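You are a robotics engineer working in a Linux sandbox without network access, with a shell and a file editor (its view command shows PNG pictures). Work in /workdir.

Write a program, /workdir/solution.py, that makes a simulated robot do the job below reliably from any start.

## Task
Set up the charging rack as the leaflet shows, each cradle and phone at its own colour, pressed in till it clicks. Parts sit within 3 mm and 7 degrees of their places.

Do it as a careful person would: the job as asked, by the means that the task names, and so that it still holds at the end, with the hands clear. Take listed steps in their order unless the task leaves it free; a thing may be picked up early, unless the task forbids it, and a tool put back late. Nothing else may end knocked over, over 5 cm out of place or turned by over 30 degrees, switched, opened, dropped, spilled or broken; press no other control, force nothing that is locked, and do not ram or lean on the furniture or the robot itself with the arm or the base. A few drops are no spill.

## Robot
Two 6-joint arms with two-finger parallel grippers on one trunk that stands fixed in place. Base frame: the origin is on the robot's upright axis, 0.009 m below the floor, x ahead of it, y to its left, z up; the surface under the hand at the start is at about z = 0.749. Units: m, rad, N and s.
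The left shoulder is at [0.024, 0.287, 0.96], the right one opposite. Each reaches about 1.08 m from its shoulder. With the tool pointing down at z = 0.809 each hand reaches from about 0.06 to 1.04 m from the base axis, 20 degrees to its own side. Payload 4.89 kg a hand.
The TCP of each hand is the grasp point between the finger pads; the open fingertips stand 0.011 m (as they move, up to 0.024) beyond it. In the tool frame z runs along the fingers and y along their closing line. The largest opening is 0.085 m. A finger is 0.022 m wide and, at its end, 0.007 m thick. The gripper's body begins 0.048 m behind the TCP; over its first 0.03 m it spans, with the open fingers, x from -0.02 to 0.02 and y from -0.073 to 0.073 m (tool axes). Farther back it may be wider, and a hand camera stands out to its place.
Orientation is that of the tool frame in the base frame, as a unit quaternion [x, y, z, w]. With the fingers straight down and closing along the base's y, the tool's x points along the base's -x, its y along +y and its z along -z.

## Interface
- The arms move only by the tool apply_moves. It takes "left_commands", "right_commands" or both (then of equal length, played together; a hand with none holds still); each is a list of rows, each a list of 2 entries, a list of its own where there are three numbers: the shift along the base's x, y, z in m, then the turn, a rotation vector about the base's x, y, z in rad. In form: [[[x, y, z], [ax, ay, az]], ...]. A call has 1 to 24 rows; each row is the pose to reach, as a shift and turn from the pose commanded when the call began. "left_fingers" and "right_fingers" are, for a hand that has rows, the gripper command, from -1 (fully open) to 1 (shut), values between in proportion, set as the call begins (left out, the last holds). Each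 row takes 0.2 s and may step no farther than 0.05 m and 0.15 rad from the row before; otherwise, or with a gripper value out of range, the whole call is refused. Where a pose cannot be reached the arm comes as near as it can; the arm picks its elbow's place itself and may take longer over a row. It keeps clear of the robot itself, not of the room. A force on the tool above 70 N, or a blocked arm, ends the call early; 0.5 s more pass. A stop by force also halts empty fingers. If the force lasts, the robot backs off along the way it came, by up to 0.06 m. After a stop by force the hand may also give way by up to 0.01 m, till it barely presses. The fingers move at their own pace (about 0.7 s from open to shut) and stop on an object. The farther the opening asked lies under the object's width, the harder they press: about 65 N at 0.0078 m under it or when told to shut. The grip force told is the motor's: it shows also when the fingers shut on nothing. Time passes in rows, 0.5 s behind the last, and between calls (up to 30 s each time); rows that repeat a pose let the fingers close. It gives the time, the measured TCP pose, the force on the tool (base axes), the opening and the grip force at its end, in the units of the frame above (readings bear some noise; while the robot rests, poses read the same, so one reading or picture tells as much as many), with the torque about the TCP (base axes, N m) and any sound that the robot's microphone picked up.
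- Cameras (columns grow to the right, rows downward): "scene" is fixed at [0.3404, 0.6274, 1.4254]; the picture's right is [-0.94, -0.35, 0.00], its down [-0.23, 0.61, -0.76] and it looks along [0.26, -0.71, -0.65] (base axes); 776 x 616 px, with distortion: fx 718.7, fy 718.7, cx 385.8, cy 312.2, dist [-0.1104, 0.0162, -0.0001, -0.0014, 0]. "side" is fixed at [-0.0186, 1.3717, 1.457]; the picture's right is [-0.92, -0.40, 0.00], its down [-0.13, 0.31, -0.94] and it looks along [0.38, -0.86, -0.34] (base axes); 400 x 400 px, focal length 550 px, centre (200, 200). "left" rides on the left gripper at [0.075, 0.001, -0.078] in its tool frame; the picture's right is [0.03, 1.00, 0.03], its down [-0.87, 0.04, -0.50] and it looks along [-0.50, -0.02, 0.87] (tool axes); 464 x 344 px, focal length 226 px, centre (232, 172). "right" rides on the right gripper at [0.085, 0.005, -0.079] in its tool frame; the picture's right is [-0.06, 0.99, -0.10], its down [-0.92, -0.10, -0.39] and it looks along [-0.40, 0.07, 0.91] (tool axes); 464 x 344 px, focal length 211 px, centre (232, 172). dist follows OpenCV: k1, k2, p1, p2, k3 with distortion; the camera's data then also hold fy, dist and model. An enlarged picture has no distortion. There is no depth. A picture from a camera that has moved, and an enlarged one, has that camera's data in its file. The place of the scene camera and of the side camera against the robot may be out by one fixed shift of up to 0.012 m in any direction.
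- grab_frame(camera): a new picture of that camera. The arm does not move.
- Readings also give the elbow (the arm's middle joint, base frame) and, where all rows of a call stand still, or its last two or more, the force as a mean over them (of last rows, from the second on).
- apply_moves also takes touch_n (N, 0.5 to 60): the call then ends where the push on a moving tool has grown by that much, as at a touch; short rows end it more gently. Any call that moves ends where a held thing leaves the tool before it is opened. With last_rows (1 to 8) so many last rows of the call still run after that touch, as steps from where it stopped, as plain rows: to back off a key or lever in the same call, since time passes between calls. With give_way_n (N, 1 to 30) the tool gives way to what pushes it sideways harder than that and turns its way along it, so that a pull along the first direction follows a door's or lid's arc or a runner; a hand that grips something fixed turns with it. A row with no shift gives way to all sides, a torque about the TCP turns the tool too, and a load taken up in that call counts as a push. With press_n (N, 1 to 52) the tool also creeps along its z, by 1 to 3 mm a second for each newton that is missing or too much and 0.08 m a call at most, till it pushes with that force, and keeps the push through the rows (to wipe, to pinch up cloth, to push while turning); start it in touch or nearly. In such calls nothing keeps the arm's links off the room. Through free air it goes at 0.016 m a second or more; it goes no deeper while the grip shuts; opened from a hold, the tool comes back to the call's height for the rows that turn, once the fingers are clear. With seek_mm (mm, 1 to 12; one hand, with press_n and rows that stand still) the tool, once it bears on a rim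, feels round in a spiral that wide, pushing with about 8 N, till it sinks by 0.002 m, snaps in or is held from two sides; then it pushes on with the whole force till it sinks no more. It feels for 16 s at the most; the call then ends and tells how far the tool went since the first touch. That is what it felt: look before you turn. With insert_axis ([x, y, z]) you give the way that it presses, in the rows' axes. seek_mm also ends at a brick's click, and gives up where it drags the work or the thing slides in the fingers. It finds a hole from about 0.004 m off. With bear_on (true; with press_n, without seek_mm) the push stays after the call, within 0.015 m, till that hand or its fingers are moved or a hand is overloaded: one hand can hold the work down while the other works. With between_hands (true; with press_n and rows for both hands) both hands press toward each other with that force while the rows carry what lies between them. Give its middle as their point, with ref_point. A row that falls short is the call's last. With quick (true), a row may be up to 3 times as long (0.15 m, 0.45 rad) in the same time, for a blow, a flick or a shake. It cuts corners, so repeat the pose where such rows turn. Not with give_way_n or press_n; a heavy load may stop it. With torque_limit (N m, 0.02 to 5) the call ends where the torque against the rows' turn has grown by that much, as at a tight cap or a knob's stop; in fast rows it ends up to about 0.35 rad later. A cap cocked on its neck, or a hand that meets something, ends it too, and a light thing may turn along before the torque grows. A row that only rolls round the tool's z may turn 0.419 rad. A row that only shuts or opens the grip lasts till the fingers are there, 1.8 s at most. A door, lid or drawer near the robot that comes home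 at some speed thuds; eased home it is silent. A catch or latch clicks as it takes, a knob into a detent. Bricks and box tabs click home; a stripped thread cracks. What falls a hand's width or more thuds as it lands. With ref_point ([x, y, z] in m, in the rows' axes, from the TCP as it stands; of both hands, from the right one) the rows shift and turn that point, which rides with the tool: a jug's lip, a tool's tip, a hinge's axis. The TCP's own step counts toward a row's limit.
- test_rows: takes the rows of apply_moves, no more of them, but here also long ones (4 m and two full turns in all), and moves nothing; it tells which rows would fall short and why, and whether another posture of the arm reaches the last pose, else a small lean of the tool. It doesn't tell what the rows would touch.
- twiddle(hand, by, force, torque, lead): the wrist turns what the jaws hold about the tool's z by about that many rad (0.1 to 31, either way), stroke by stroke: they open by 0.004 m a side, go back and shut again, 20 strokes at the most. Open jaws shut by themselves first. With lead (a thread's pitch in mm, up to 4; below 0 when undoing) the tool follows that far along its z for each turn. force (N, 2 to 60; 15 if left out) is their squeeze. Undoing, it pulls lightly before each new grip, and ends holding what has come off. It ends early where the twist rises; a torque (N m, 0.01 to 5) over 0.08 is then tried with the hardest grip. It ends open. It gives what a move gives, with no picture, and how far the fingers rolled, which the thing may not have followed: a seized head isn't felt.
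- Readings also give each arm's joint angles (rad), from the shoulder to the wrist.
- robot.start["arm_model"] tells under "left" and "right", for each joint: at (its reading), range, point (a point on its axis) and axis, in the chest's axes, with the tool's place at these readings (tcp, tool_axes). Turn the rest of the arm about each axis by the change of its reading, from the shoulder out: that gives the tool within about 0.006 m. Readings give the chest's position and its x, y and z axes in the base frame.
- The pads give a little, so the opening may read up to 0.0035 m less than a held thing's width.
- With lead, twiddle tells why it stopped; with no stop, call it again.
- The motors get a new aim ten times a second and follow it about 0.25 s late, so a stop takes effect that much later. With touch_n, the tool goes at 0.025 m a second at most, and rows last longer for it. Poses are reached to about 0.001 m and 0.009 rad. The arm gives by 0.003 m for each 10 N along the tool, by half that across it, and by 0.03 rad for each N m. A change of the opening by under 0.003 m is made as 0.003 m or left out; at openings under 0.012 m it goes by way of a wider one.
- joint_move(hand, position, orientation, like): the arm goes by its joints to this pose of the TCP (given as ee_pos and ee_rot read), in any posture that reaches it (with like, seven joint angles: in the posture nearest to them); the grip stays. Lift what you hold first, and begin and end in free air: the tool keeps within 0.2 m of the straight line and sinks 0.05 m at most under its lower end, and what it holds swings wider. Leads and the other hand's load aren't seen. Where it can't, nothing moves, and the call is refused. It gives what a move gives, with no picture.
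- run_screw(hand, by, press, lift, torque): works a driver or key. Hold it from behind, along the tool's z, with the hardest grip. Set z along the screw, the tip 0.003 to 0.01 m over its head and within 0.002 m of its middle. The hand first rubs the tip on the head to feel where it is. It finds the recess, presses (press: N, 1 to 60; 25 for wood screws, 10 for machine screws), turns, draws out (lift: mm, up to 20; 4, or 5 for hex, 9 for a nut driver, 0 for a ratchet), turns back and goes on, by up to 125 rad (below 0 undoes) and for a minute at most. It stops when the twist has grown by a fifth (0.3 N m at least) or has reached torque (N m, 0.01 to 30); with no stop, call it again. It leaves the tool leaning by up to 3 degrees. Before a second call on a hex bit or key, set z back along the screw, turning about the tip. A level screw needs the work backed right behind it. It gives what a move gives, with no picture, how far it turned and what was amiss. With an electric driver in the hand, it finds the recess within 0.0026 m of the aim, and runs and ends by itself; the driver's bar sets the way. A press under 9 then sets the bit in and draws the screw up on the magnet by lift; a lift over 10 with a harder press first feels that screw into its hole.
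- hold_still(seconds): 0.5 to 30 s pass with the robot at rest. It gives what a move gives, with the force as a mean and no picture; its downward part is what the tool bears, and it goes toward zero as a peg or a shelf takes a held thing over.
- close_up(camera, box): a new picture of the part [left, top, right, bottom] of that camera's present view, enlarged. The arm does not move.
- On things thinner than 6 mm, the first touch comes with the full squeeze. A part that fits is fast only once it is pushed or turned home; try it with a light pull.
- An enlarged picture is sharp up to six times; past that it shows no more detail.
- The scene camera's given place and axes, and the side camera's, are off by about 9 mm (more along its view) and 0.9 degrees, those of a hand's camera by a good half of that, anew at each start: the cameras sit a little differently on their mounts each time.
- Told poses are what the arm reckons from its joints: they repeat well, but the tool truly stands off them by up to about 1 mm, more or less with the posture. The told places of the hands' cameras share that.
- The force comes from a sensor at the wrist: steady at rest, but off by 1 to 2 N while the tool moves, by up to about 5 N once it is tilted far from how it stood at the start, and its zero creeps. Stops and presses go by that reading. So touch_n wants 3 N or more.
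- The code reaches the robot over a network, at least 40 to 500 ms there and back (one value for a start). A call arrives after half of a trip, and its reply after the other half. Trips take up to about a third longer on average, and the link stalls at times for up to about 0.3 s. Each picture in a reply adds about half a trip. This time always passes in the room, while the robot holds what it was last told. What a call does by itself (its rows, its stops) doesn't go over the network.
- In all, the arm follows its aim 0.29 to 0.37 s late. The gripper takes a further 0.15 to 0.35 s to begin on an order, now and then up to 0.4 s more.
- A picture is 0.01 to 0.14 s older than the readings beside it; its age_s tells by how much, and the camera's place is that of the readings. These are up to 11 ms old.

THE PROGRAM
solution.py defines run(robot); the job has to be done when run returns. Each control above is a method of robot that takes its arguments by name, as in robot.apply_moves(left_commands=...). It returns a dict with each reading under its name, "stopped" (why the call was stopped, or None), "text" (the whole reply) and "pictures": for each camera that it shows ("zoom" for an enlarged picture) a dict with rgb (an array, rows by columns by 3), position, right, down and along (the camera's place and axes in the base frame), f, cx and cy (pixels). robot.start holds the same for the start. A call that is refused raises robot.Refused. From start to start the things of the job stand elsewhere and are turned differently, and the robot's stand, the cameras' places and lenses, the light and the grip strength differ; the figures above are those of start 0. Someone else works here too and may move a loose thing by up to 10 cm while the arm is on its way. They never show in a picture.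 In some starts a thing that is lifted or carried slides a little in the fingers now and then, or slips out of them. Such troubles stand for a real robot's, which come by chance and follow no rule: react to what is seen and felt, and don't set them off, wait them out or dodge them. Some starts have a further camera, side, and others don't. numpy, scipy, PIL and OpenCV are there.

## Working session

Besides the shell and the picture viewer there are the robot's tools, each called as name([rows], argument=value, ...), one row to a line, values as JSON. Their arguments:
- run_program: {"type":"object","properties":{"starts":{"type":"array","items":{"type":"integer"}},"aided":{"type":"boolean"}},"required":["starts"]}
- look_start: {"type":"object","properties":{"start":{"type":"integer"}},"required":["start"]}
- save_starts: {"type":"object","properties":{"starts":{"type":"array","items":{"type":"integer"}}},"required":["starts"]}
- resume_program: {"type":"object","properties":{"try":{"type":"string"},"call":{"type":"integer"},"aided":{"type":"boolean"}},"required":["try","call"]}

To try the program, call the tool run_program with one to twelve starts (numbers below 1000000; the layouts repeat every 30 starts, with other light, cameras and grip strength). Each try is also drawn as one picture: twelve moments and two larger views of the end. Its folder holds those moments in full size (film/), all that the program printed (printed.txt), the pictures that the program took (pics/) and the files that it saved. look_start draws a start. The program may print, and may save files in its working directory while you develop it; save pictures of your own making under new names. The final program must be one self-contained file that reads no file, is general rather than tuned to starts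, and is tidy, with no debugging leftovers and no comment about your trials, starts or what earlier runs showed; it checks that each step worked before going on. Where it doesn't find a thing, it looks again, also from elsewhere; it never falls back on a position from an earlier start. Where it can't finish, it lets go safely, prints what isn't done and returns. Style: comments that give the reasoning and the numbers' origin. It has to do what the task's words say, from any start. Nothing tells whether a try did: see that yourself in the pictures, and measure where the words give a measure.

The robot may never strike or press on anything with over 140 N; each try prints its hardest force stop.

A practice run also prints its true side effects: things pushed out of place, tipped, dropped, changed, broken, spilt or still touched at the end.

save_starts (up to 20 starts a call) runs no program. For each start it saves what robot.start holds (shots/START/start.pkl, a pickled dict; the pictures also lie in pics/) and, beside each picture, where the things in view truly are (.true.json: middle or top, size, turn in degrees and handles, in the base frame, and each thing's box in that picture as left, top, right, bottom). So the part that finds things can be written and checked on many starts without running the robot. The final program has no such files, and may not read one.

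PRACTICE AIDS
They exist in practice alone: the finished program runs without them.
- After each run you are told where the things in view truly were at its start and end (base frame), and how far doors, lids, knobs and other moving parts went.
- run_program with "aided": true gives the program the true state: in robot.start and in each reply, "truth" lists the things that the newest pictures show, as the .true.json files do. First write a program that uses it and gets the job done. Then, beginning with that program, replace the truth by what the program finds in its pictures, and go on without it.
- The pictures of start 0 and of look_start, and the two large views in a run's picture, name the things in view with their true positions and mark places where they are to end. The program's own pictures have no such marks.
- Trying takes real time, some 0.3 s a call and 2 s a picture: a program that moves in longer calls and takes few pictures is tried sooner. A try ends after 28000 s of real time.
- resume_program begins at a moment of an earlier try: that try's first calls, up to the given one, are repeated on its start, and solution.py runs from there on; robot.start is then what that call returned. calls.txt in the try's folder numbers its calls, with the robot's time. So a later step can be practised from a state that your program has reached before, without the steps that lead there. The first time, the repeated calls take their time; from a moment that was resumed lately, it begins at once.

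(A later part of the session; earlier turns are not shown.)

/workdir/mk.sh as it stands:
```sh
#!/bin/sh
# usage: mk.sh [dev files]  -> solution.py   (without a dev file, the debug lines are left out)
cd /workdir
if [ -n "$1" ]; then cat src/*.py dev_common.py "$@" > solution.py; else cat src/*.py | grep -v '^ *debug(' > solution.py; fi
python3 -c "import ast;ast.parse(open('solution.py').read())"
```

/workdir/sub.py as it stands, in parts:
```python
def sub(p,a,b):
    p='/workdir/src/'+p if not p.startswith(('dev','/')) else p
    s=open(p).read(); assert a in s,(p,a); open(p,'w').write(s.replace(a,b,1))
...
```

```bash
cd /workdir && cat src/f_find.py src/g_plan.py
```

```text
# How far a pose may be out, in the part's own frame: shifts, then turns.
STANDING = np.array([0.002, 0.003, 0.0001, 0.001, 0.001, 0.06])
TUMBLED = np.array([0.003, 0.003, 0.003, 0.08, 0.08, 0.08])


class Match:
    """Fits a part's outline to some views."""

    def __init__(self, part, views, others, mat):
        """What could be mistaken for the part is blanked out and, if its pose is roughly known,
        also what stands before its edges."""
        self.part, self.views, self.mat, self.images = part, views, mat, []
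        marks = np.empty((0, 3)) if part.pose is None else transform(part.pose, part.edges[0])
        for view in views:
            like = view.likeness(part.colour)
            if part.colour is None:  # the floor is as dark as a divider
                like[view.box_mask([(mat @ make_pose((TABLE_EDGE - 1, 0, -0.01)), np.array([1, 2, 0.005]))])] = np.nan
            for other in others:
                hidden = marks[first_hit(view.pose[:3, 3], marks, [other.box]) < 1]
                if part.resembles(other) or len(hidden):
                    blank = view.hull_mask(box_corners(other.box[0], other.box[1] + 0.0005))
                    if not part.resembles(other):
                        blank &= view.hull_mask(hidden[:, None] + box_corners(np.eye(4), 0.005))
                    like[blank] = np.nan
            self.images.append(np.dstack([view.balanced, like]).astype(np.float32))

    def likeness(self, points):
        """For each view, how much the points look like the part."""
        return np.array([view.sample(image[..., 3], points, np.nan) for view, image in zip(self.views, self.images)])

    def score(self, poses, reach=0.002):
        """For each pose, how clearly the pictures change from part to something else along its
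        outline, looking so far to either side: about 0 for nothing and 1 at best."""
        total = weight = 0
        for view, image in zip(self.views, self.images):
            points, outward, length = self.part.outline(poses, view.pose[:3, 3])
            inner, outer = (view.sample(image, transform(poses, points + way * outward), np.nan)
                            for way in (-reach, reach))
            change = inner - outer
            contrast = np.tanh(norm(change[..., :3], axis=2) / CONTRAST)
            total += np.nansum(length * (change[..., 3] + inner[..., 3] * contrast) / 2, 1)
            weight += (length * np.where(np.isnan(change).sum(2) == 1, 0.25, 1)).sum(1)  # blanked out
        return total / weight

    def climb(self, poses, spread):
        """The best pose near any of many guesses: all climb a little, and ever fewer further."""
        scores = self.score(poses)
        for keep in (200, 100, 50, 25, 12, 6):
            poses = poses[np.argsort(-scores)[:keep]]
            steps = RANDOM.normal(size=(800 // keep, 6)) * spread * np.linspace(0, 1, 800 // keep)[:, None] ** 0.5
            tries = poses[:, None] @ nudge(steps)
            scores = self.score(tries.reshape(-1, 4, 4)).reshape(len(poses), -1)
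            poses, scores = tries[np.arange(len(poses)), scores.argmax(1)], scores.max(1)
        return poses[scores.argmax()]

    def edge_offsets(self, view, image, pose, reach):
        """For each piece of the outline: how it moves outward with the pose, how far out the
        picture shows it, and how much that counts. Hues mix at an edge, so they are read 3 px off."""
        points, outward, length = (value[0] for value in self.part.outline(pose[None], view.pose[:3, 3]))
        pixel = norm(pose[:3, 3] - view.pose[:3, 3]) / min(view.focal, 600)
        offsets = np.linspace(-reach, reach, 41)
        inner, before, behind, outer = (
            view.sample(image, transform(pose, points[:, None] + (offsets + k * pixel)[:, None] * outward[:, None]), np.nan)
            for k in (-3, -1, 1, 3))
        clear = np.nan_to_num(np.clip(inner[..., 3] - KEEP * outer[..., 3], 0, 1))
        contrast = np.nan_to_num(norm((before - behind)[..., :3], axis=2))
        pieces, best = np.arange(len(points)), (clear * contrast).argmax(1)
        counts = length * (clear * np.tanh(contrast / 0.1))[pieces, best] * (0 < best) * (best < 40)
        return np.hstack([outward, np.cross(points, outward)]), offsets[best], counts

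    def settle(self, pose, guess, spread):
        """Fit a pose that is within about 2 mm to the edges, by robust least squares. It is drawn
        to the guess as the spread says. Each view as a whole may be 0.0004 m out, and each 0.04 m
        of edge another 0.00025 m."""
        count = len(self.views)
        prior = np.diag(1 / np.append(spread, [VIEW_OFF] * 3 * count))
        for reach in (0.003, 0.002, 0.0015):
            moves, offsets, counts = zip(*(self.edge_offsets(view, image, pose, reach)
                                           for view, image in zip(self.views, self.images)))
            slopes = np.hstack([np.vstack(moves), block_diag(*(move[:, :3] for move in moves))])
            offsets, counts = np.concatenate(offsets), np.concatenate(counts) / 0.04
            back = inv(pose) @ guess
            drawn = prior @ np.r_[back[:3, 3], turn_between(np.eye(4), back), np.zeros(3 * count)]
            step = np.zeros(len(prior))
            for tolerance in np.geomspace(reach, 0.0005, 6):
                weights = np.sqrt(counts / (1 + ((offsets - slopes @ step) / tolerance) ** 2)) / 0.00025
                step = np.linalg.lstsq(np.vstack([weights[:, None] * slopes, prior]),
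                                       np.append(weights * offsets, drawn), rcond=None)[0]
            pose = pose @ nudge(step[:6])
        return self.score(pose[None], 0.0015)[0], pose

    def refine(self, guess, spread):
        """The best score and pose near a guess. A shadow's edge can be worth 0.04 more than the
        true one beside it, so it takes twice that to leave the edges nearest to the guess."""
        rough = self.climb(guess @ nudge(RANDOM.normal(size=(500, 6)) * spread), spread / 4)
        near, far = self.settle(guess, guess, spread), self.settle(rough, guess, spread)
        jump = distance_and_angle(near[1], far[1])[0] > 0.003
        return far if far[0] > near[0] + 0.08 * jump else near

    def way_round(self, pose):
        """Of the poses with the same box, the one that the pictures bear out. It takes clear signs
        to call another side its top."""
        flips = self.part.flips
        poses, merit = pose @ flips, 0.15 * flips[:, 2, 2] + 0.002 * flips[:, 0, 0]
        if self.part.kind == 'divider':  # its cut corners are worth 0.02 to 0.1 of score
            merit += 8 * self.score(poses, 0.001)
        else:
            plain, dark, normal, factor = self.part.marks
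            for view, image in zip(self.views, self.images):
                facing = unit((view.pose[:3, 3] - poses[:, None, :3, 3]) @ poses[:, :3, :3] - plain) @ normal
                shine = image[..., 3] * image[..., :3].max(2) + 0.05
                ratio = np.divide(*(view.sample(shine, transform(poses, points), np.nan) for points in (plain, dark)))
                # A mark that ought to show and doesn't counts against its pose.
                merit += np.nansum(ramp(facing, 0.1, 0.6) * (ramp(ratio, 1, factor) - 0.35), 1) / len(plain)
        self.merit = merit
        return poses[merit.argmax()]

    def search(self, centre, standing):
        """The best score and pose anywhere within 0.2 m of a spot on the mat. Guesses pin a point
        of the part's edges to a spot that looks like the part from all sides."""
        marks, height = self.part.edges[0], self.part.half[2]
        if standing:
            pins = marks[marks[:, 2] > marks[:, 2].max() - 0.0005] * (0, 1, 1)
            low = high = height + pins[0, 2]
            axes = turn(RANDOM.uniform(0, np.pi, (8000, 1)) * UP)
        else:
            pins, low, high = marks, 0, 0.08
            axes = Rotation.random(30000, RANDOM).as_matrix()
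        spots = centre + RANDOM.uniform((-0.2, -0.2, low), (0.2, 0.2, high), (400, 400, 3))
        # The leaflet's drawings have the parts' colours, so the search ends at the mat's far edge.
        votes = np.nansum(self.likeness(spots) - 0.5, 0) - 9 * (transform(inv(self.mat), spots)[..., 0] > MAT_EDGE)
        spots = spots[votes >= votes.max() - 0.3 * abs(votes.max())]
        poses = make_pose(RANDOM.choice(spots, len(axes)) - (axes @ RANDOM.choice(pins, len(axes))[..., None])[..., 0], axes)
        poses = poses[poses[:, 2, 3] - np.abs(poses[:, 2, :3]) @ self.part.half > centre[2] - 0.012]
        votes = np.nan_to_num(self.likeness(transform(poses, marks[::len(marks) // 14])), nan=0.5).mean((0, 2))
        spread = STANDING if standing else TUMBLED
        rough = self.climb(poses[np.argsort(-votes)[:1500]], spread)
        return self.settle(rough, rough, spread)


CONTRAST, KEEP, VIEW_OFF = 0.2, 0.7, 0.0004
# ---------------------------------------------------------------------------------- planning

# How deep the fingers should go: as far as the pads (0.038 m long) and the filled rack allow.
GRIP_DEPTH = {'cradle': 0.012, 'divider': 0.026, 'phone': 0.030}
PUSH_IN_GRIP = {'cradle': 8, 'divider': 8, 'phone': 26}
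# Parts are placed to about 0.0007 m and the tool to 0.0005 m.
LEAST_GAP = 0.0015
RELEASE_PLAY = 0.004
TAKING_PLAY = 0.008
TILTS = np.radians([0, 15, -15, 30, -30, 45, -45])  # of the hand, about its closing line
HOVER = 0.032  # over the seated pose; it leaves 0.02 m under a phone


class Grasp:
    """How an arm holds a part: the hold is the tool's pose in the part's frame."""

    def __init__(self, part, arm, hold, play=TAKING_PLAY, goal=None, cost=0):
        self.part, self.arm, self.hold, self.play, self.goal, self.cost = part, arm, hold, play, goal, cost
        self.route = None
        self.axis = np.abs(hold[:3, 1]).argmax()
        self.width = 2 * part.half[self.axis]

    def opening(self, play):
        return min(self.width + 2 * play, FULL_OPENING)

    def hand(self, play):
        return self.arm.boxes(self.opening(play), self.width)

    @property
    def load(self):
        return self.hand(0) + [(inv(self.hold), self.part.half)]

    @property
    def pinching(self):
        """Whether the fingertips have only a plate's thickness to hold on to."""
        return self.part.kind != 'cradle' and abs(self.hold[0, 2]) > 0.7

    def close(self):
        """0.009 m under the width gives the full force. The tips stretch out as they close, so
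        they go no further, and only by steps where they may stand on something."""
        for play in (0.0015, 0, -0.0045) if self.pinching else (-0.0045,):
            self.arm.grip(self.opening(play))

    @property
    def holding(self):
        """The opening reads within 0.001 m of a held part's width; the thinnest is 0.004 m."""
        return abs(self.arm.opening - self.width) < 0.0025

    @property
    def spread(self):
        """How far the held part may be off: it can slide along the pads and turn about their
        closing line. Edges, unlike the wide faces, can also rock on the pads."""
        closing = np.arange(3) == self.axis
        return np.append(np.where(closing, 0.0003, 0.004), np.where(closing, 0.04, 0.03 if self.axis else 0.004))


def holds_across(part, axis):
    """Tool poses in the part's frame that come from above and close along one of its axes, each
    with a cost that grows as it leaves the best hold: square, in the middle and at full depth."""
    closing, holds, costs = np.eye(3)[axis], [], []
    for down in np.vstack([np.eye(3), -np.eye(3)]):
        if down @ closing or part.pose[2, :3] @ down > -0.35:
            continue
        along = np.cross(closing, down)
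        height, length = np.abs(down) @ part.half, np.abs(along) @ part.half
        if height > 0.008:
            depths = GRIP_DEPTH[part.kind] * np.array([1, 0.7, 0.45])
        else:  # it lies flat: past its underside if there is room, else just short of it
            depths = 2 * height + np.array([0.006, 0.002, -0.0008, -0.0018])
        for flip, tilt, offset, corner_depth in itertools.product(
                (1, -1), TILTS, (0, 0.2, -0.2, 0.4, -0.4, 0.6, -0.6), depths):
            fingers = np.cos(tilt) * down + np.sin(tilt) * along
            depth = corner_depth - 0.011 * abs(np.sin(tilt))  # a tilted pad's corner goes deeper
            if depth > 0.0015:
                tips = (depth - height) * down + (offset * length + depth / 2 * np.tan(tilt)) * along
                axes = np.column_stack([np.cross(flip * closing, fingers), flip * closing, fingers])
                holds.append(make_pose(tips - tip_reach(2 * part.half[axis]) * fingers, axes))
                costs.append(4 * tilt ** 2 + 2.5 * abs(offset) + 3 * (1 - corner_depth / depths[0]))
    return np.array(holds), np.array(costs)


def shortfall(value, enough):
    return np.clip(1 - value / enough, 0, None)


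def way_out(tool):
    """The way that open fingers leave a part by: along their pads, and as steeply up as may be."""
    return unit(UP - tool[..., 2, 1:2] * tool[..., :3, 1])


def strain(arm, tools, obstacles):
    """A cost that is infinite unless the arm gets to these poses from 0.04 m above."""
    raised = shifted(tools, 0.04 * UP)
    posture = arm.posture(raised)
    possible = (arm.reaches(tools) & arm.reaches(raised, 0.003) & (tools[:, 2, 2] < -0.6)
                & (arm.wrist_room(tools, obstacles) > 0.005))
    return np.where(possible, 1.5 * shortfall(posture.slack, 0.04) + 0.1 * np.abs(posture.roll), np.inf)


def grasps_for(part, goals, arms, obstacles):
    """The cheapest grasps, one for each arm, closing line and opening, that are clear and within
    reach where the part is and, if there are goals, at one of them. The first arm is preferred."""
    grasps = []
    for axis in range(3):
        if 2 * part.half[axis] > FULL_OPENING - 0.004 or abs(part.pose[2, axis]) > 0.72:
            continue
        holds, hold_costs = holds_across(part, axis)
        for rank, arm in enumerate(arms):
            hand = Grasp(part, arm, holds[0]).hand
            # Wide faces square a part up between the pads; its ends do that less well.
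            base = hold_costs + strain(arm, part.pose @ holds, obstacles) + rank + 1.5 * (axis == 1)
            costs = np.array([base + strain(arm, goal @ holds, obstacles) for goal in goals] or [base])
            for goal, cost in zip(goals, costs):
                tools = goal @ holds[np.isfinite(cost)]
                # From the robot's side the hand's camera sees the labels best.
                cost[np.isfinite(cost)] += np.where(clearance(tools, hand(RELEASE_PLAY), obstacles) > LEAST_GAP,
                                                    0.5 * tools[:, 0, 0], np.inf)
            usable = np.flatnonzero(np.isfinite(costs.min(0)))
            tools = part.pose @ holds[usable]
            for play in (0.005, 0.003):
                gap = np.min([clearance(shifted(tools, out * way_out(tools)), hand(play), obstacles)
                              for out in (0, 0.025, 0.05, 0.08)], 0)
                if (gap > LEAST_GAP).any():
                    cost = costs.min(0)[usable] + 3 * shortfall(gap, 0.006) + 2 * shortfall(play, 0.005)
                    best = np.where(gap > LEAST_GAP, cost, np.inf).argmin()
                    goal = goals[costs[:, usable[best]].argmin()] if goals else None
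                    grasps.append(Grasp(part, arm, holds[usable[best]], play, goal, cost[best]))
    return grasps


def carry_route(grasp, end, obstacles):
    """Waypoints that lift a part and bring the tool to a pose, as low as leaves 0.02 m of room
    (the part may slide down in the fingers). Where the arm is too short to go over things, the
    part leaves its row, or enters the rack, sideways. Failing all, the roomiest route, or None."""
    arm, load, start = grasp.arm, grasp.load, grasp.part.pose @ grasp.hold
    sideways = [0.08 * turn(angle * UP)[:, 0] for angle in np.arange(8) * np.pi / 4]
    lifted = shifted(start, 0.035 * UP)
    from_front = -0.09 * np.sign(end[0, 0]) * unit(end[:3, 0] * (1, 1, 0))
    heights = end[2, 3] + 0.015 * np.arange(-15, 15)
    best_room, best_route = 0.006, None
    for exit_way, entry_way in itertools.product([None] + sideways, (None, from_front)):
        leave = [] if exit_way is None else [lifted, shifted(lifted, exit_way)]
        enter = [end] if entry_way is None else [shifted(end, entry_way), end]
        for height in heights[heights >= min(lifted[2, 3], end[2, 3])]:
            level = [shifted(p, (height - p[2, 3]) * UP) for p in (([start] + leave)[-1], enter[0])]
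            route = leave + level + enter
            route = [p for p, before in zip(route, [start] + route) if norm(p - before) > 1e-6]
            if not arm.reaches(np.array(route), 0.003).all():
                break
            legs = [arm.between(a, b, np.linspace(0, 1, 30)) for a, b in (leave or level, level, (enter * 2)[:2])]
            exit_room, room, entry_room = (clearance(leg, load, obstacles).min() for leg in legs)
            # A straight slide past neighbours needs only a quarter of the room, and so does the wrist.
            room = min(room, 4 * exit_room, 4 * entry_room, 4 * arm.wrist_room(legs[1], obstacles).min())
            if room > 0.02:
                return route
            if room > best_room:
                best_room, best_route = room, route
    return best_route


def square_grasps(part, arm):
    """All grasps in free air that go 0.02 m over the middle of one of the part's sides."""
    grasps = []
    for axes in QUARTER_TURNS:
        _, half_width, height = part.half @ np.abs(axes)
        if half_width + TAKING_PLAY < FULL_OPENING / 2:
            grasps.append(Grasp(part, arm, make_pose((0.02 - height - tip_reach(2 * half_width)) * axes[:, 2], axes)))
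    return grasps


def can_pass(given, taken):
    """Whether two hands fit on a part at once, coming from 60 to 125 degrees apart."""
    giving_hand = [(given.hold @ pose, half) for pose, half in given.hand(RELEASE_PLAY)]
    return (-0.58 < given.hold[:3, 2] @ taken.hold[:3, 2] < 0.51
            and clearance(taken.hold[None], taken.hand(TAKING_PLAY), giving_hand)[0] > 0.004)


def next_grasp(grasp, finals):
    """The other hand's grasp that begins the shortest chain of hand-overs to a final grasp."""
    spare = square_grasps(grasp.part, grasp.arm) + square_grasps(grasp.part, grasp.arm.partner)
    front = finals
    while front:
        for taken in front:
            if taken.arm is not grasp.arm and can_pass(grasp, taken):
                return taken
        front = [given for taken in front for given in spare if given.arm is not taken.arm and can_pass(given, taken)]
        front = list(dict.fromkeys(front))
        spare = [given for given in spare if given not in front]
    raise Trouble('the hands cannot pass it on')


def meeting_pose(centre, given, taken):
    """The part's pose for a hand-over, at which each hand leans in from its own side."""
    def frame(down, across):
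        return np.column_stack([down, across, np.cross(down, across)])

    first, second = given.hold[:3, 2], taken.hold[:3, 2]
    for swing in (0, -0.3, 0.3, -0.6):  # takes a wrist away from its stop
        pose = make_pose(centre, turn([0, swing, 0]) @ frame(-UP, (0, -given.arm.side, 0))
                         @ frame(unit(first + second), unit(first - second)).T)
        if given.arm.reaches(pose @ given.hold) and taken.arm.reaches(pose @ taken.hold):
            return pose
    raise Trouble('the hands cannot meet')
```

```bash
cd /workdir && cat dev_common.py dev_run.py dev_drop.py mkresume.py b.sh brief.py sub.py; ls runs | tail -30
```

```text
# ---- development harness
import pickle, time, traceback
np.set_printoptions(precision=1, suppress=True, linewidth=200)
_out = []
def debug(*a):
    _out.append(' '.join(str(x) for x in a))
class Spy:
    def __init__(self, robot):
        self.r = robot; self.start = robot.start; self.Refused = robot.Refused; self.log = []; self.calls = []; self.tag = ''; self.last = robot.start
        self.truth = robot.start.get('truth'); self.extra=None
    def __getattr__(self, name):
        def call(**kw):
            r = getattr(self.r, name)(**kw)
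            if 't' in r: self.last = r
            self.calls.append((name, kw, {k: v for k, v in r.items() if k not in ('pictures', 'truth')}))
            if r.get('stopped') and 'as much as was asked' not in r['stopped']: debug('   STOP', r.get('t'), r['stopped'])
            if r.get('heard') and r['heard'] != 'snap': debug('   HEARD', r.get('t'), r['heard'])
            for k, p in r['pictures'].items():
                self.truth = r.get('truth')
                self.log.append(dict(tag=self.tag, cam=kw['camera'], pic=p, truth=r.get('truth'), extra=self.extra, reading={k: v for k, v in self.last.items() if k not in ('pictures', 'truth', 'text')}))
            return r
        return call
    def save(self, **more):
        open('debug.txt', 'w').write('\n'.join(_out) + '\n')
        pickle.dump(dict(start=self.start, log=self.log, calls=self.calls, **more), open('log.pkl', 'wb'))
NAMES = ['pink', 'green', 'yellow', 'orange', 'red']
def true_pose(t):
    return make_pose(t['centre'], turn(np.radians(t['yaw']) * UP))
def true_parts(truth, scale):
    return [Part(t['name'].split()[1], NAMES.index(t['name'].split()[0]) if 'grey' not in t['name'] else None, scale, true_pose(t)) for t in truth]
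import inspect as _inspect
def _hook(job, spy):
    pic = Arm.picture
    def picture(self, points):
        spy.tag = '/'.join(f.function for f in _inspect.stack(0)[1:3])
        g = job.grasp
        spy.extra = job.rack and dict(part=g and job.parts.index(g.part), parts=[(p.kind, p.colour, p.pose) for p in job.parts], places=[p.place for p in job.parts], rack=job.rack.pose, hold=g and g.hold, arm=g and g.arm.name, centre=np.mean(points, 0))
        return pic(self, points)
    Arm.picture = picture
def verdict(job, spy):
    spy.tag = 'scene'; spy.grab_frame(camera='scene')
    if spy.truth:
        bad = []
        for t in spy.truth:
            c, k = t['name'].split()
            seats = [job.rack.seat(k, i) for i in (range(6) if c == 'grey' else [NAMES.index(c)])]
            s = min(seats, key=lambda s: norm(s[:3, 3] - t['centre'])); d = norm(s[:3, 3] - t['centre'])
            y = np.degrees(wrap(np.radians(t['yaw']) - np.arctan2(s[1, 0], s[0, 0]))); y = y if k == 'phone' else (y + 90) % 180 - 90
            if d > 0.003 or abs(y) > 5 or t['tilt'] > 4: bad.append((t['name'], round(d * 1000, 1), round(y), t['tilt']))
        print('VERDICT', len(spy.truth), bad)
def run(robot, make=None):
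    spy = Spy(robot); job = (make or Job)(spy); job.spy = spy; t0 = time.time(); _hook(job, spy)
    try:
        try: job.work()
        except Trouble as e: print('FATAL', e); debug(traceback.format_exc())
        job.park(job.left); job.park(job.right)
        print('undone', job.undone(), 't', spy.last['t']); verdict(job, spy)
    except Exception:
        debug(traceback.format_exc()); print('EXC', traceback.format_exc()[-300:])
    debug('real', time.time() - t0)
    spy.save(err={a.name: a.mount_error for a in (job.left, job.right)}, rack=job.rack and (job.mat, job.rack.scale), colours={a.name: (a.white, a.hues) for a in (job.left, job.right)})
_run = run
class Dropper(Job):
    """opens the fingers at a random moment early in some carries"""
    def __init__(self, robot):
        super().__init__(robot)
        self.rng = np.random.default_rng(int(abs(robot.start['pictures']['left']['position'][0]) * 1e6) + SEED)
        self.todo = {k: int(self.rng.integers(6 if k == 'divider' else 5)) for k in KINDS}
    def carry(self, end, planned=None):
        g = self.grasp; arm = g.arm; k = g.part.kind
        if planned and self.todo.get(k) == sum(p.place is not None for p in self.parts if p.kind == k):
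            del self.todo[k]; follow = arm.follow
            def cutshort(poses, **o):
                del arm.follow
                first = int(np.argmax(poses[:, 2, 3] > arm.tool[2, 3] + 0.025))
                n = min(first + int(self.rng.integers(0, ROWS_LATER)), len(poses) - 2); debug('  INDUCED', n, len(poses))
                follow(poses[:n + 1]); w = g.width + 0.006
                follow(poses[n + 1:n + 3], **{arm.name + '_fingers': max(-1, 1 - 2 * w / FULL_OPENING)}); arm.grip(w); arm.grip(0)
                return 'induced: the held thing left the tool'
            arm.follow = cutshort
        super().carry(end, planned)
def run(robot): _run(robot, Dropper)
SEED, KINDS, ROWS_LATER = 0, list(ROWS), 8
# usage: mkresume.py run:time ...  -> dev_state.py with the job's state at the first look_again after each time; prints the call to resume at
import pickle,sys,base64,zlib,numpy as np
states=[]
for a in sys.argv[1:]:
    d,t=a.split(':'); L=pickle.load(open('runs/'+d+'/log.pkl','rb')); t=float(t)
    e=[e for e in L['log'] if e['reading']['t']>t][0]
    k=max(i for i,(n,kw,r) in enumerate(L['calls']) if n=='apply_moves' and r['t']<=t+0.01); r=L['calls'][k][2]
    st={x:L['start'][x] for x in ('arm_model','chest position','left_ee_pos','left_ee_rot','right_ee_pos','right_ee_rot')}
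    st['pictures']={c:{**L['start']['pictures'][c],'rgb':0*L['start']['pictures'][c]['rgb']} for c in ('left','right')}
    states.append(dict(start=st,extra=e['extra'],err=L['err'],rack=L['rack'],colours=L['colours'],key=np.r_[r['left_ee_pos'],r['right_ee_pos']])); print(d,'call',k+1,r['t'])
open('dev_state.py','w').write('import base64,zlib\nSTATES=pickle.loads(zlib.decompress(base64.b64decode(%r)))\n'%base64.b64encode(zlib.compress(pickle.dumps(states)))+'''
class Resumed(Job):
    def __init__(self, spy):
        now = spy.start; s = min(STATES, key=lambda s: norm(s['key'] - np.r_[now['left_ee_pos'], now['right_ee_pos']])); e = s['extra']
        spy.start = {**now, **s['start']}; super().__init__(spy)
        for a in (self.left, self.right): a.reading = now; a.mount_error = s['err'][a.name]; a.white, a.hues = s['colours'][a.name]
        self.mat, scale = s['rack']; self.rack = Rack(np.eye(4), PITCH * scale); self.rack.pose = e['rack']
        self.parts = [Part(k, c, scale, p) for k, c, p in e['parts']]
        for p, x in zip(self.parts, e['places']): p.place = x; p.latched = x is not None and p.kind != 'divider'; p.last_seen = e['centre']
    def prepare(self): pass
    def take_stock(self): pass
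_run = run
def run(robot): _run(robot, MAKE)
MAKE = Resumed
''')
#!/bin/sh
python3 brief.py -a "$@" | grep -v '^$' | grep -v 'a[01] ag.../... h... pr-\?[012]\.[0-9]!\? P[0-9]*!\?\( to-\?... P[0-9]*!\)\?\( STOP.*thing lef\)\?$' | sed 's/the held thing left the tool//; s/stopped in row//g; s/ re:.\.[3-9][0-9]//g; s/TROUBLE induced://; s/TROUBLE/T:/g; s/the fingers did not get round it/NOGRIP/; s/ real \([0-9]*\).*/ real \1/' | cut -c1-${W:-200}
import sys,re
# compact view of debug.txt: one line per part, up to the first review of a seated divider unless -a
full='-a' in sys.argv
for d in [a for a in sys.argv[1:] if a[0]!='-']:
    print('==',d); line=''
    for l in open(d+'/debug.txt'):
        l=l.rstrip(); w=l.split()
        if not w: continue
        if w[0]=='stock':
            s=float(l.split('[')[0].split()[-1])
            if s<0.33: line+=' STOCK %s %.2f'%(w[1],s)
        elif re.match(r'\d',l):
            print(line[:260]); m=re.match(r'(\S+) (\w+)(?: for bay (\d) from the right)? (\w+) cost (\S+) axis (\d)',l)
            line='%4.0f %s%s %s c%s a%s%s'%(float(m[1]),m[2][0],m[3] or '',m[4][0],m[5],m[6],' HANDOVER'*('HANDOVER' in l))
        elif w[0]=='again': line+=' ag%s/%s'%(w[1][1:],w[2][1:])
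        elif w[0]=='held': line+=' h%s'%w[1][1:]
        elif w[0]=='proud': line+=' pr%s%s%s'%(w[1],'!'*('snap' in l),' UNTR'*('UNTR' in l))
        elif w[0]=='pressed': line+=' P%.0f%s'%(float(l.split('[')[1].split(']')[0].split()[2]),'!'*l.endswith("'snap']"))
        elif w[0]=='touch': line+=' to%s'%w[1]
        elif w[0]=='merit': line+=' FLIPPED'*('FLIP' in l)
        elif w[0]=='review' and w[1]=='divider' and w[2]!='None' and not full: break
        elif w[0] in('review','search'): line+=' %s:%s'%(w[0][:2],w[1][0])+re.search(r' (-?\d\.\d\d) ',l)[1][1:]
        else: line+=' '+l.strip()[:60]
    print(line[:260])
def sub(p,a,b):
    p='/workdir/src/'+p if not p.startswith(('dev','/')) else p
    s=open(p).read(); assert a in s,(p,a); open(p,'w').write(s.replace(a,b,1))
def cut(p,a,b,new):
    p='/workdir/src/'+p if not p.startswith(('dev','/')) else p
    s=open(p).read(); i=s.index(a); j=s.index(b,i+1); open(p,'w').write(s[:i]+new+s[j:])
013_start3
013_start4
013_start5
013_start6
013_start7
013_start8
013_start9
014_start30
014_start31
014_start33
014_start34
014_start35
014_start38
014_start40
014_start42
014_start44
014_start45
014_start47
014_start49
015_start62
015_start65
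015_start66
015_start67
015_start69
015_start71
015_start73
015_start74
015_start76
015_start78
016_start71
```

```bash
cd /workdir && cat dev_flat.py | head -30; tail -c 1500 dev_state.py; ./mk.sh dev_run.py dev_state.py && echo built
```

```text
class Flat(Resumed):
    def work(self):
        arm = self.left; part = [p for p in self.parts if p.kind == 'divider' and abs(p.pose[2, 0]) > 0.9][0]; spy = self.spy
        def truth():
            arm.picture(box_corners(part.pose, part.half + 0.02))
            t = min(spy.truth, key=lambda t: norm(t['centre'] - part.pose[:3, 3])); return t
        def note(s): debug('   %s w%.1f z%.1f tip%.1f' % (s, arm.opening * 1000, arm.tool[2, 3] * 1000, (arm.tool[2, 3] - tip_reach(arm.opening) - self.mat[2, 3]) * 1000), arm.force, arm.reading['left_finger_force'])
        for squeeze, mode in ((0.003, 'steps'), (0.009, 'steps'), (0.003, 'once'), (0.006, 'press')):
            g = min(grasps_for(part, [], [arm], self.obstacles(part)), key=lambda g: g.cost); w = g.width; self.grasp = g
            debug(mode, squeeze, 'width %.1f' % (w * 1000), g.axis)
            tool = part.pose @ g.hold; arm.grip(w + 0.006); arm.travel(shifted(tool, 0.02 * UP), self.safe_height * (mode == 'steps' and squeeze < 0.004), rest=2)
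            part.pose = levelled(self.match(part, [arm.picture(box_corners(part.pose, part.half + 0.02))]).refine(part.pose, np.array([1e-4, .004, .004, .1, .001, .001]))[1])
            tool = part.pose @ g.hold; arm.move(shifted(tool, 0.012 * UP)); note('above')
            arm.feel(shifted(tool, -0.005 * UP), 3, step=0.002); note('touch')
            if mode == 'steps':
                for o in np.arange(w + 0.003, w - squeeze - 0.001, -0.003): arm.grip(o); note('ask %.1f' % (o * 1000))
            elif mode == 'once': arm.grip(w - squeeze); note('once')
            else: arm.send([[[0, 0, 0], [0, 0, 0]]] * 5, left_fingers=1 - 2 * (w - squeeze) / FULL_OPENING, press_n=2); note('press')
            low = arm.tool; arm.move(shifted(low, 0.03 * UP), pace=0.5, rest=3); note('up'); t = truth(); debug('   ', t['centre'], t['tilt'])
            if squeeze > 0.008:
                self.aim(self.right, arm.tool[:3, 3] - 0.02 * UP, arm.tool[:3, 3] + 0.2 * arm.tool[:3, 0] * np.sign(-arm.tool[1, 0]) + (0, -0.1, 0.15), 0)
                self.right.picture(box_corners(shifted(arm.tool, -0.02 * UP), 0.035)); self.park(self.right)
            arm.feel(shifted(low, -0.003 * UP), 3); arm.grip(w + 0.008); arm.back_off(0.02 * UP); t = truth(); debug('   ', t['centre'], t['tilt']); part.pose[:2, 3] = t['centre'][:2]
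MAKE = Flat
OQvmUesjtuNeHXji/+9adS3TEXNo2eVFgxOldf7io4Yu1vGDfG4s1aP+WTgtMuDabl9u95zeSp4rWvep+P2LY4qdj637Mjpl0cHrTjns9/G7R55uEWjHe/oFey/anLZvY3Oi3rMbbnLiKJUdGW3ZjN6t+kdTb62e5d/xu2unlp0b8cnh3+nPCu+w4p/4YaDn9+lYm2wZminxa1H/mvF3xnl/yTjzKW15UFtu9r6z6e3PXrYWRPqWNHrgvHfY8WnLkg3LsvPK8orDaeEqcJ0w0Gdw0lXVOfaKFUc791ulduo6k9uRtwhp+lbIxKHXNP2wyCcELeaEP9wzi8pKqkoLatnDVUuxMqxj65/7Ek5Le5YcUzOmL6H5+y75+E5VfltN1ZW9Vj535LnpJwOk/cYl72md8s5T/foPCd7YM/stlfNy76s/3vZORnNg/PeOi978q8ygozrLniyMs6EsLBPXakXDo9r4tzGfHFwztPD98+5Y+SededWOLaqcYfg5Cuy22TvOOfaecfMaTWqV/aMja9lv3n5e9mPDtghOGT0udmLKoO/fdcT1cHjXTgkOfIbVkvjeMSCqhE7dZy4+4JXPlsSrCrsuP7Gdx4Nrhh/zuuzl70f9F8+b/+FG5YGJ/R49drzNj0aXVVx4R47/uOD6mWYd9j/Aowx9JA=')))

class Resumed(Job):
    def __init__(self, spy):
        now = spy.start; s = min(STATES, key=lambda s: norm(s['key'] - np.r_[now['left_ee_pos'], now['right_ee_pos']])); e = s['extra']
        spy.start = {**now, **s['start']}; super().__init__(spy)
        for a in (self.left, self.right): a.reading = now; a.mount_error = s['err'][a.name]; a.white, a.hues = s['colours'][a.name]
        self.mat, scale = s['rack']; self.rack = Rack(np.eye(4), PITCH * scale); self.rack.pose = e['rack']
        self.parts = [Part(k, c, scale, p) for k, c, p in e['parts']]
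        for p, x in zip(self.parts, e['places']): p.place = x; p.latched = x is not None and p.kind != 'divider'; p.last_seen = e['centre']
    def prepare(self): pass
    def take_stock(self): pass
_run = run
def run(robot): _run(robot, MAKE)
MAKE = Resumed
built
```

resume_program(try="015_start71", call=440, aided=true)

```text
start 71: the program ran to its end; ended at 1364 s after 206 calls; force stops 0; side effects: none; picture: runs/017_start71/film.png
truly, at the start (base frame, m): grey divider middle [0.357, 0.192, 0.768], turned -170.0 degrees; grey divider middle [0.397, 0.211, 0.768], turned -126.0 degrees; grey divider middle [0.442, 0.208, 0.768], turned -170.0 degrees; grey divider middle [0.485, 0.216, 0.768], turned -122.0 degrees; grey divider middle [0.528, 0.223, 0.768], turned -170.0 degrees; grey divider middle [0.575, 0.235, 0.768], turned 52.0 degrees; red cradle middle [0.41, -0.072, 0.751], turned 114.0 degrees; red phone middle [0.654, -0.195, 0.802], turned -84.0 degrees; orange cradle middle [0.424, -0.016, 0.751], turned 123.0 degrees; orange phone middle [0.593, -0.205, 0.802], turned -170.0 degrees; yellow cradle middle [0.413, 0.024, 0.751], turned 118.0 degrees; yellow phone middle [0.44, -0.233, 0.802], turned 53.0 degrees; green cradle middle [0.403, 0.112, 0.751], turned 103.0 degrees; green phone middle [0.536, -0.213, 0.802], turned -117.0 degrees; pink cradle middle [0.433, -0.131, 0.751], turned -28.0 degrees; pink phone middle [0.491, -0.224, 0.802], turned -170.0 degrees
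truly, at the end (base frame, m): grey divider middle [0.578, -0.012, 0.779], turned -80.0 degrees; grey divider middle [0.553, 0.122, 0.779], turned 100.0 degrees; grey divider middle [0.569, 0.033, 0.779], turned -80.0 degrees; grey divider middle [0.593, -0.101, 0.779], turned -80.0 degrees; grey divider middle [0.561, 0.077, 0.779], turned -80.0 degrees; grey divider middle [0.585, -0.056, 0.779], turned 100.0 degrees; red cradle middle [0.557, 0.1, 0.762], turned 101.0 degrees; red phone middle [0.557, 0.1, 0.825], turned -79.0 degrees; orange cradle middle [0.565, 0.055, 0.762], turned 100.0 degrees; orange phone middle [0.565, 0.055, 0.825], turned -80.0 degrees; yellow cradle middle [0.573, 0.011, 0.762], turned -80.0 degrees; yellow phone middle [0.573, 0.011, 0.825], turned -79.0 degrees; green cradle middle [0.581, -0.034, 0.762], turned 100.0 degrees; green phone middle [0.581, -0.034, 0.825], turned -80.0 degrees; pink cradle middle [0.589, -0.078, 0.762], turned -80.0 degrees; pink phone middle [0.589, -0.078, 0.825], turned -80.0 degrees
undone [] t 1363.2
VERDICT 16 []
```

```bash
cd /workdir && python3 - <<'E'
from sub import *
sub('/workdir/brief.py',"        elif w[0]=='touch'","        elif w[0]=='short': line+=(' sh%s'%w[1])*(abs(float(w[1]))>1)\n        elif w[0]=='touch'")
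E
./b.sh runs/017_start71; head -40 runs/017_start71/debug.txt
```

```text
== runs/017_start71
 908 d l c3.6 a2 HANDOVER ag.79/.70 sh-4.2 h.66 h.34 h.60 pr0.1 P9
1282 p4 r c-0.3 a0 ag.86/.85 h.59 pr1.2 P15! re:d.18 re:d.14 re:d.19 re:d.20 re:d.24 re:d.28 real 423
908.5 divider left cost 3.6 axis 2 [1. 0. 0.] HANDOVER
  again 0.79 0.70 [ 0.1 -0.2  0.8]
  short -4.2
  held 0.66 [-1.   0.7 -0.1] [-0.2  0.2  0.2]
  merit [373.  372.6 529.8 530.2] 
  held 0.34 [0.1 0.8 0.5] [0.1 0.1 0. ]
  merit [266.5 266.1 353.7 354.1] 
  held 0.60 [ 0.2 -0.8 -0.6] [-0.5 -0.1  0. ]
  merit [303.7 303.3 454.9 455.3] 
  proud 0.1 [] 
  pressed [-3.2  0.9  9.1] [-0.3 -0.2 -0.2] [-0.   0.  -4.6] []
  review divider 1 0.48 0.8 0.3
  review divider 2 0.50 0.6 0.7
  review divider 3 0.57 0.9 0.7
  review divider 4 0.49 0.9 0.8
  review divider 5 0.55 2.2 1.1
  review divider 0 0.58 1.9 1.3
1091.8 phone for bay 2 from the right right cost -0.4 axis 0 [ 0.  0. -1.] 
  again 0.65 0.65 [ 0. -0. -0.]
  short -0.4
  held 0.77 [ 0.1 -0.5 -1.5] [-0.2  0.1 -0. ]
  merit [ 11.6 -15.2  14.8  52.3] 
  proud -0.3 [] 
  pressed [-6.  -3.2 16.1] [-0.5  0.  -1.3] [-0.   0.  -9.2] ['snap']
1140.2 phone for bay 3 from the right right cost -0.2 axis 0 [ 0.  0. -1.] 
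  again 0.82 0.83 [0.3 0.  0. ]
  short 0.5
  held 0.80 [ 0.1  0.3 -0.1] [0.4 0.1 0. ]
  merit [ 10.7 -15.2  14.8  52.3] 
  proud 1.8 [] 
  pressed [-3.6 -2.3 16.9] [-0.4  0.3 -1.3] [-0.1  0.  -9.2] ['snap']
1192.1 phone for bay 5 from the right right cost -0.4 axis 0 [ 0.  0. -1.] 
  again 0.76 0.76 [0.2 0.1 0.1]
  short 0.5
  held 0.74 [ 0.2 -0.2 -1.3] [ 0.4  0.  -0.1]
  merit [ 10.7 -15.2  14.8  52.3] 
  proud 0.8 [] 
  pressed [-3.2 -2.7 16.3] [ 0.1  0.3 -1.2] [ 0.   0.  -9.2] ['snap']
1235.4 phone for bay 1 from the right right cost -0.3 axis 0 [ 0.  0. -1.] 
  again 0.64 0.63 [-0.1 -0.  -0. ]
```

```bash
cd /workdir && cp -r src tmp/src_v3 && ./mk.sh dev_run.py && echo built
```

```text
built
```

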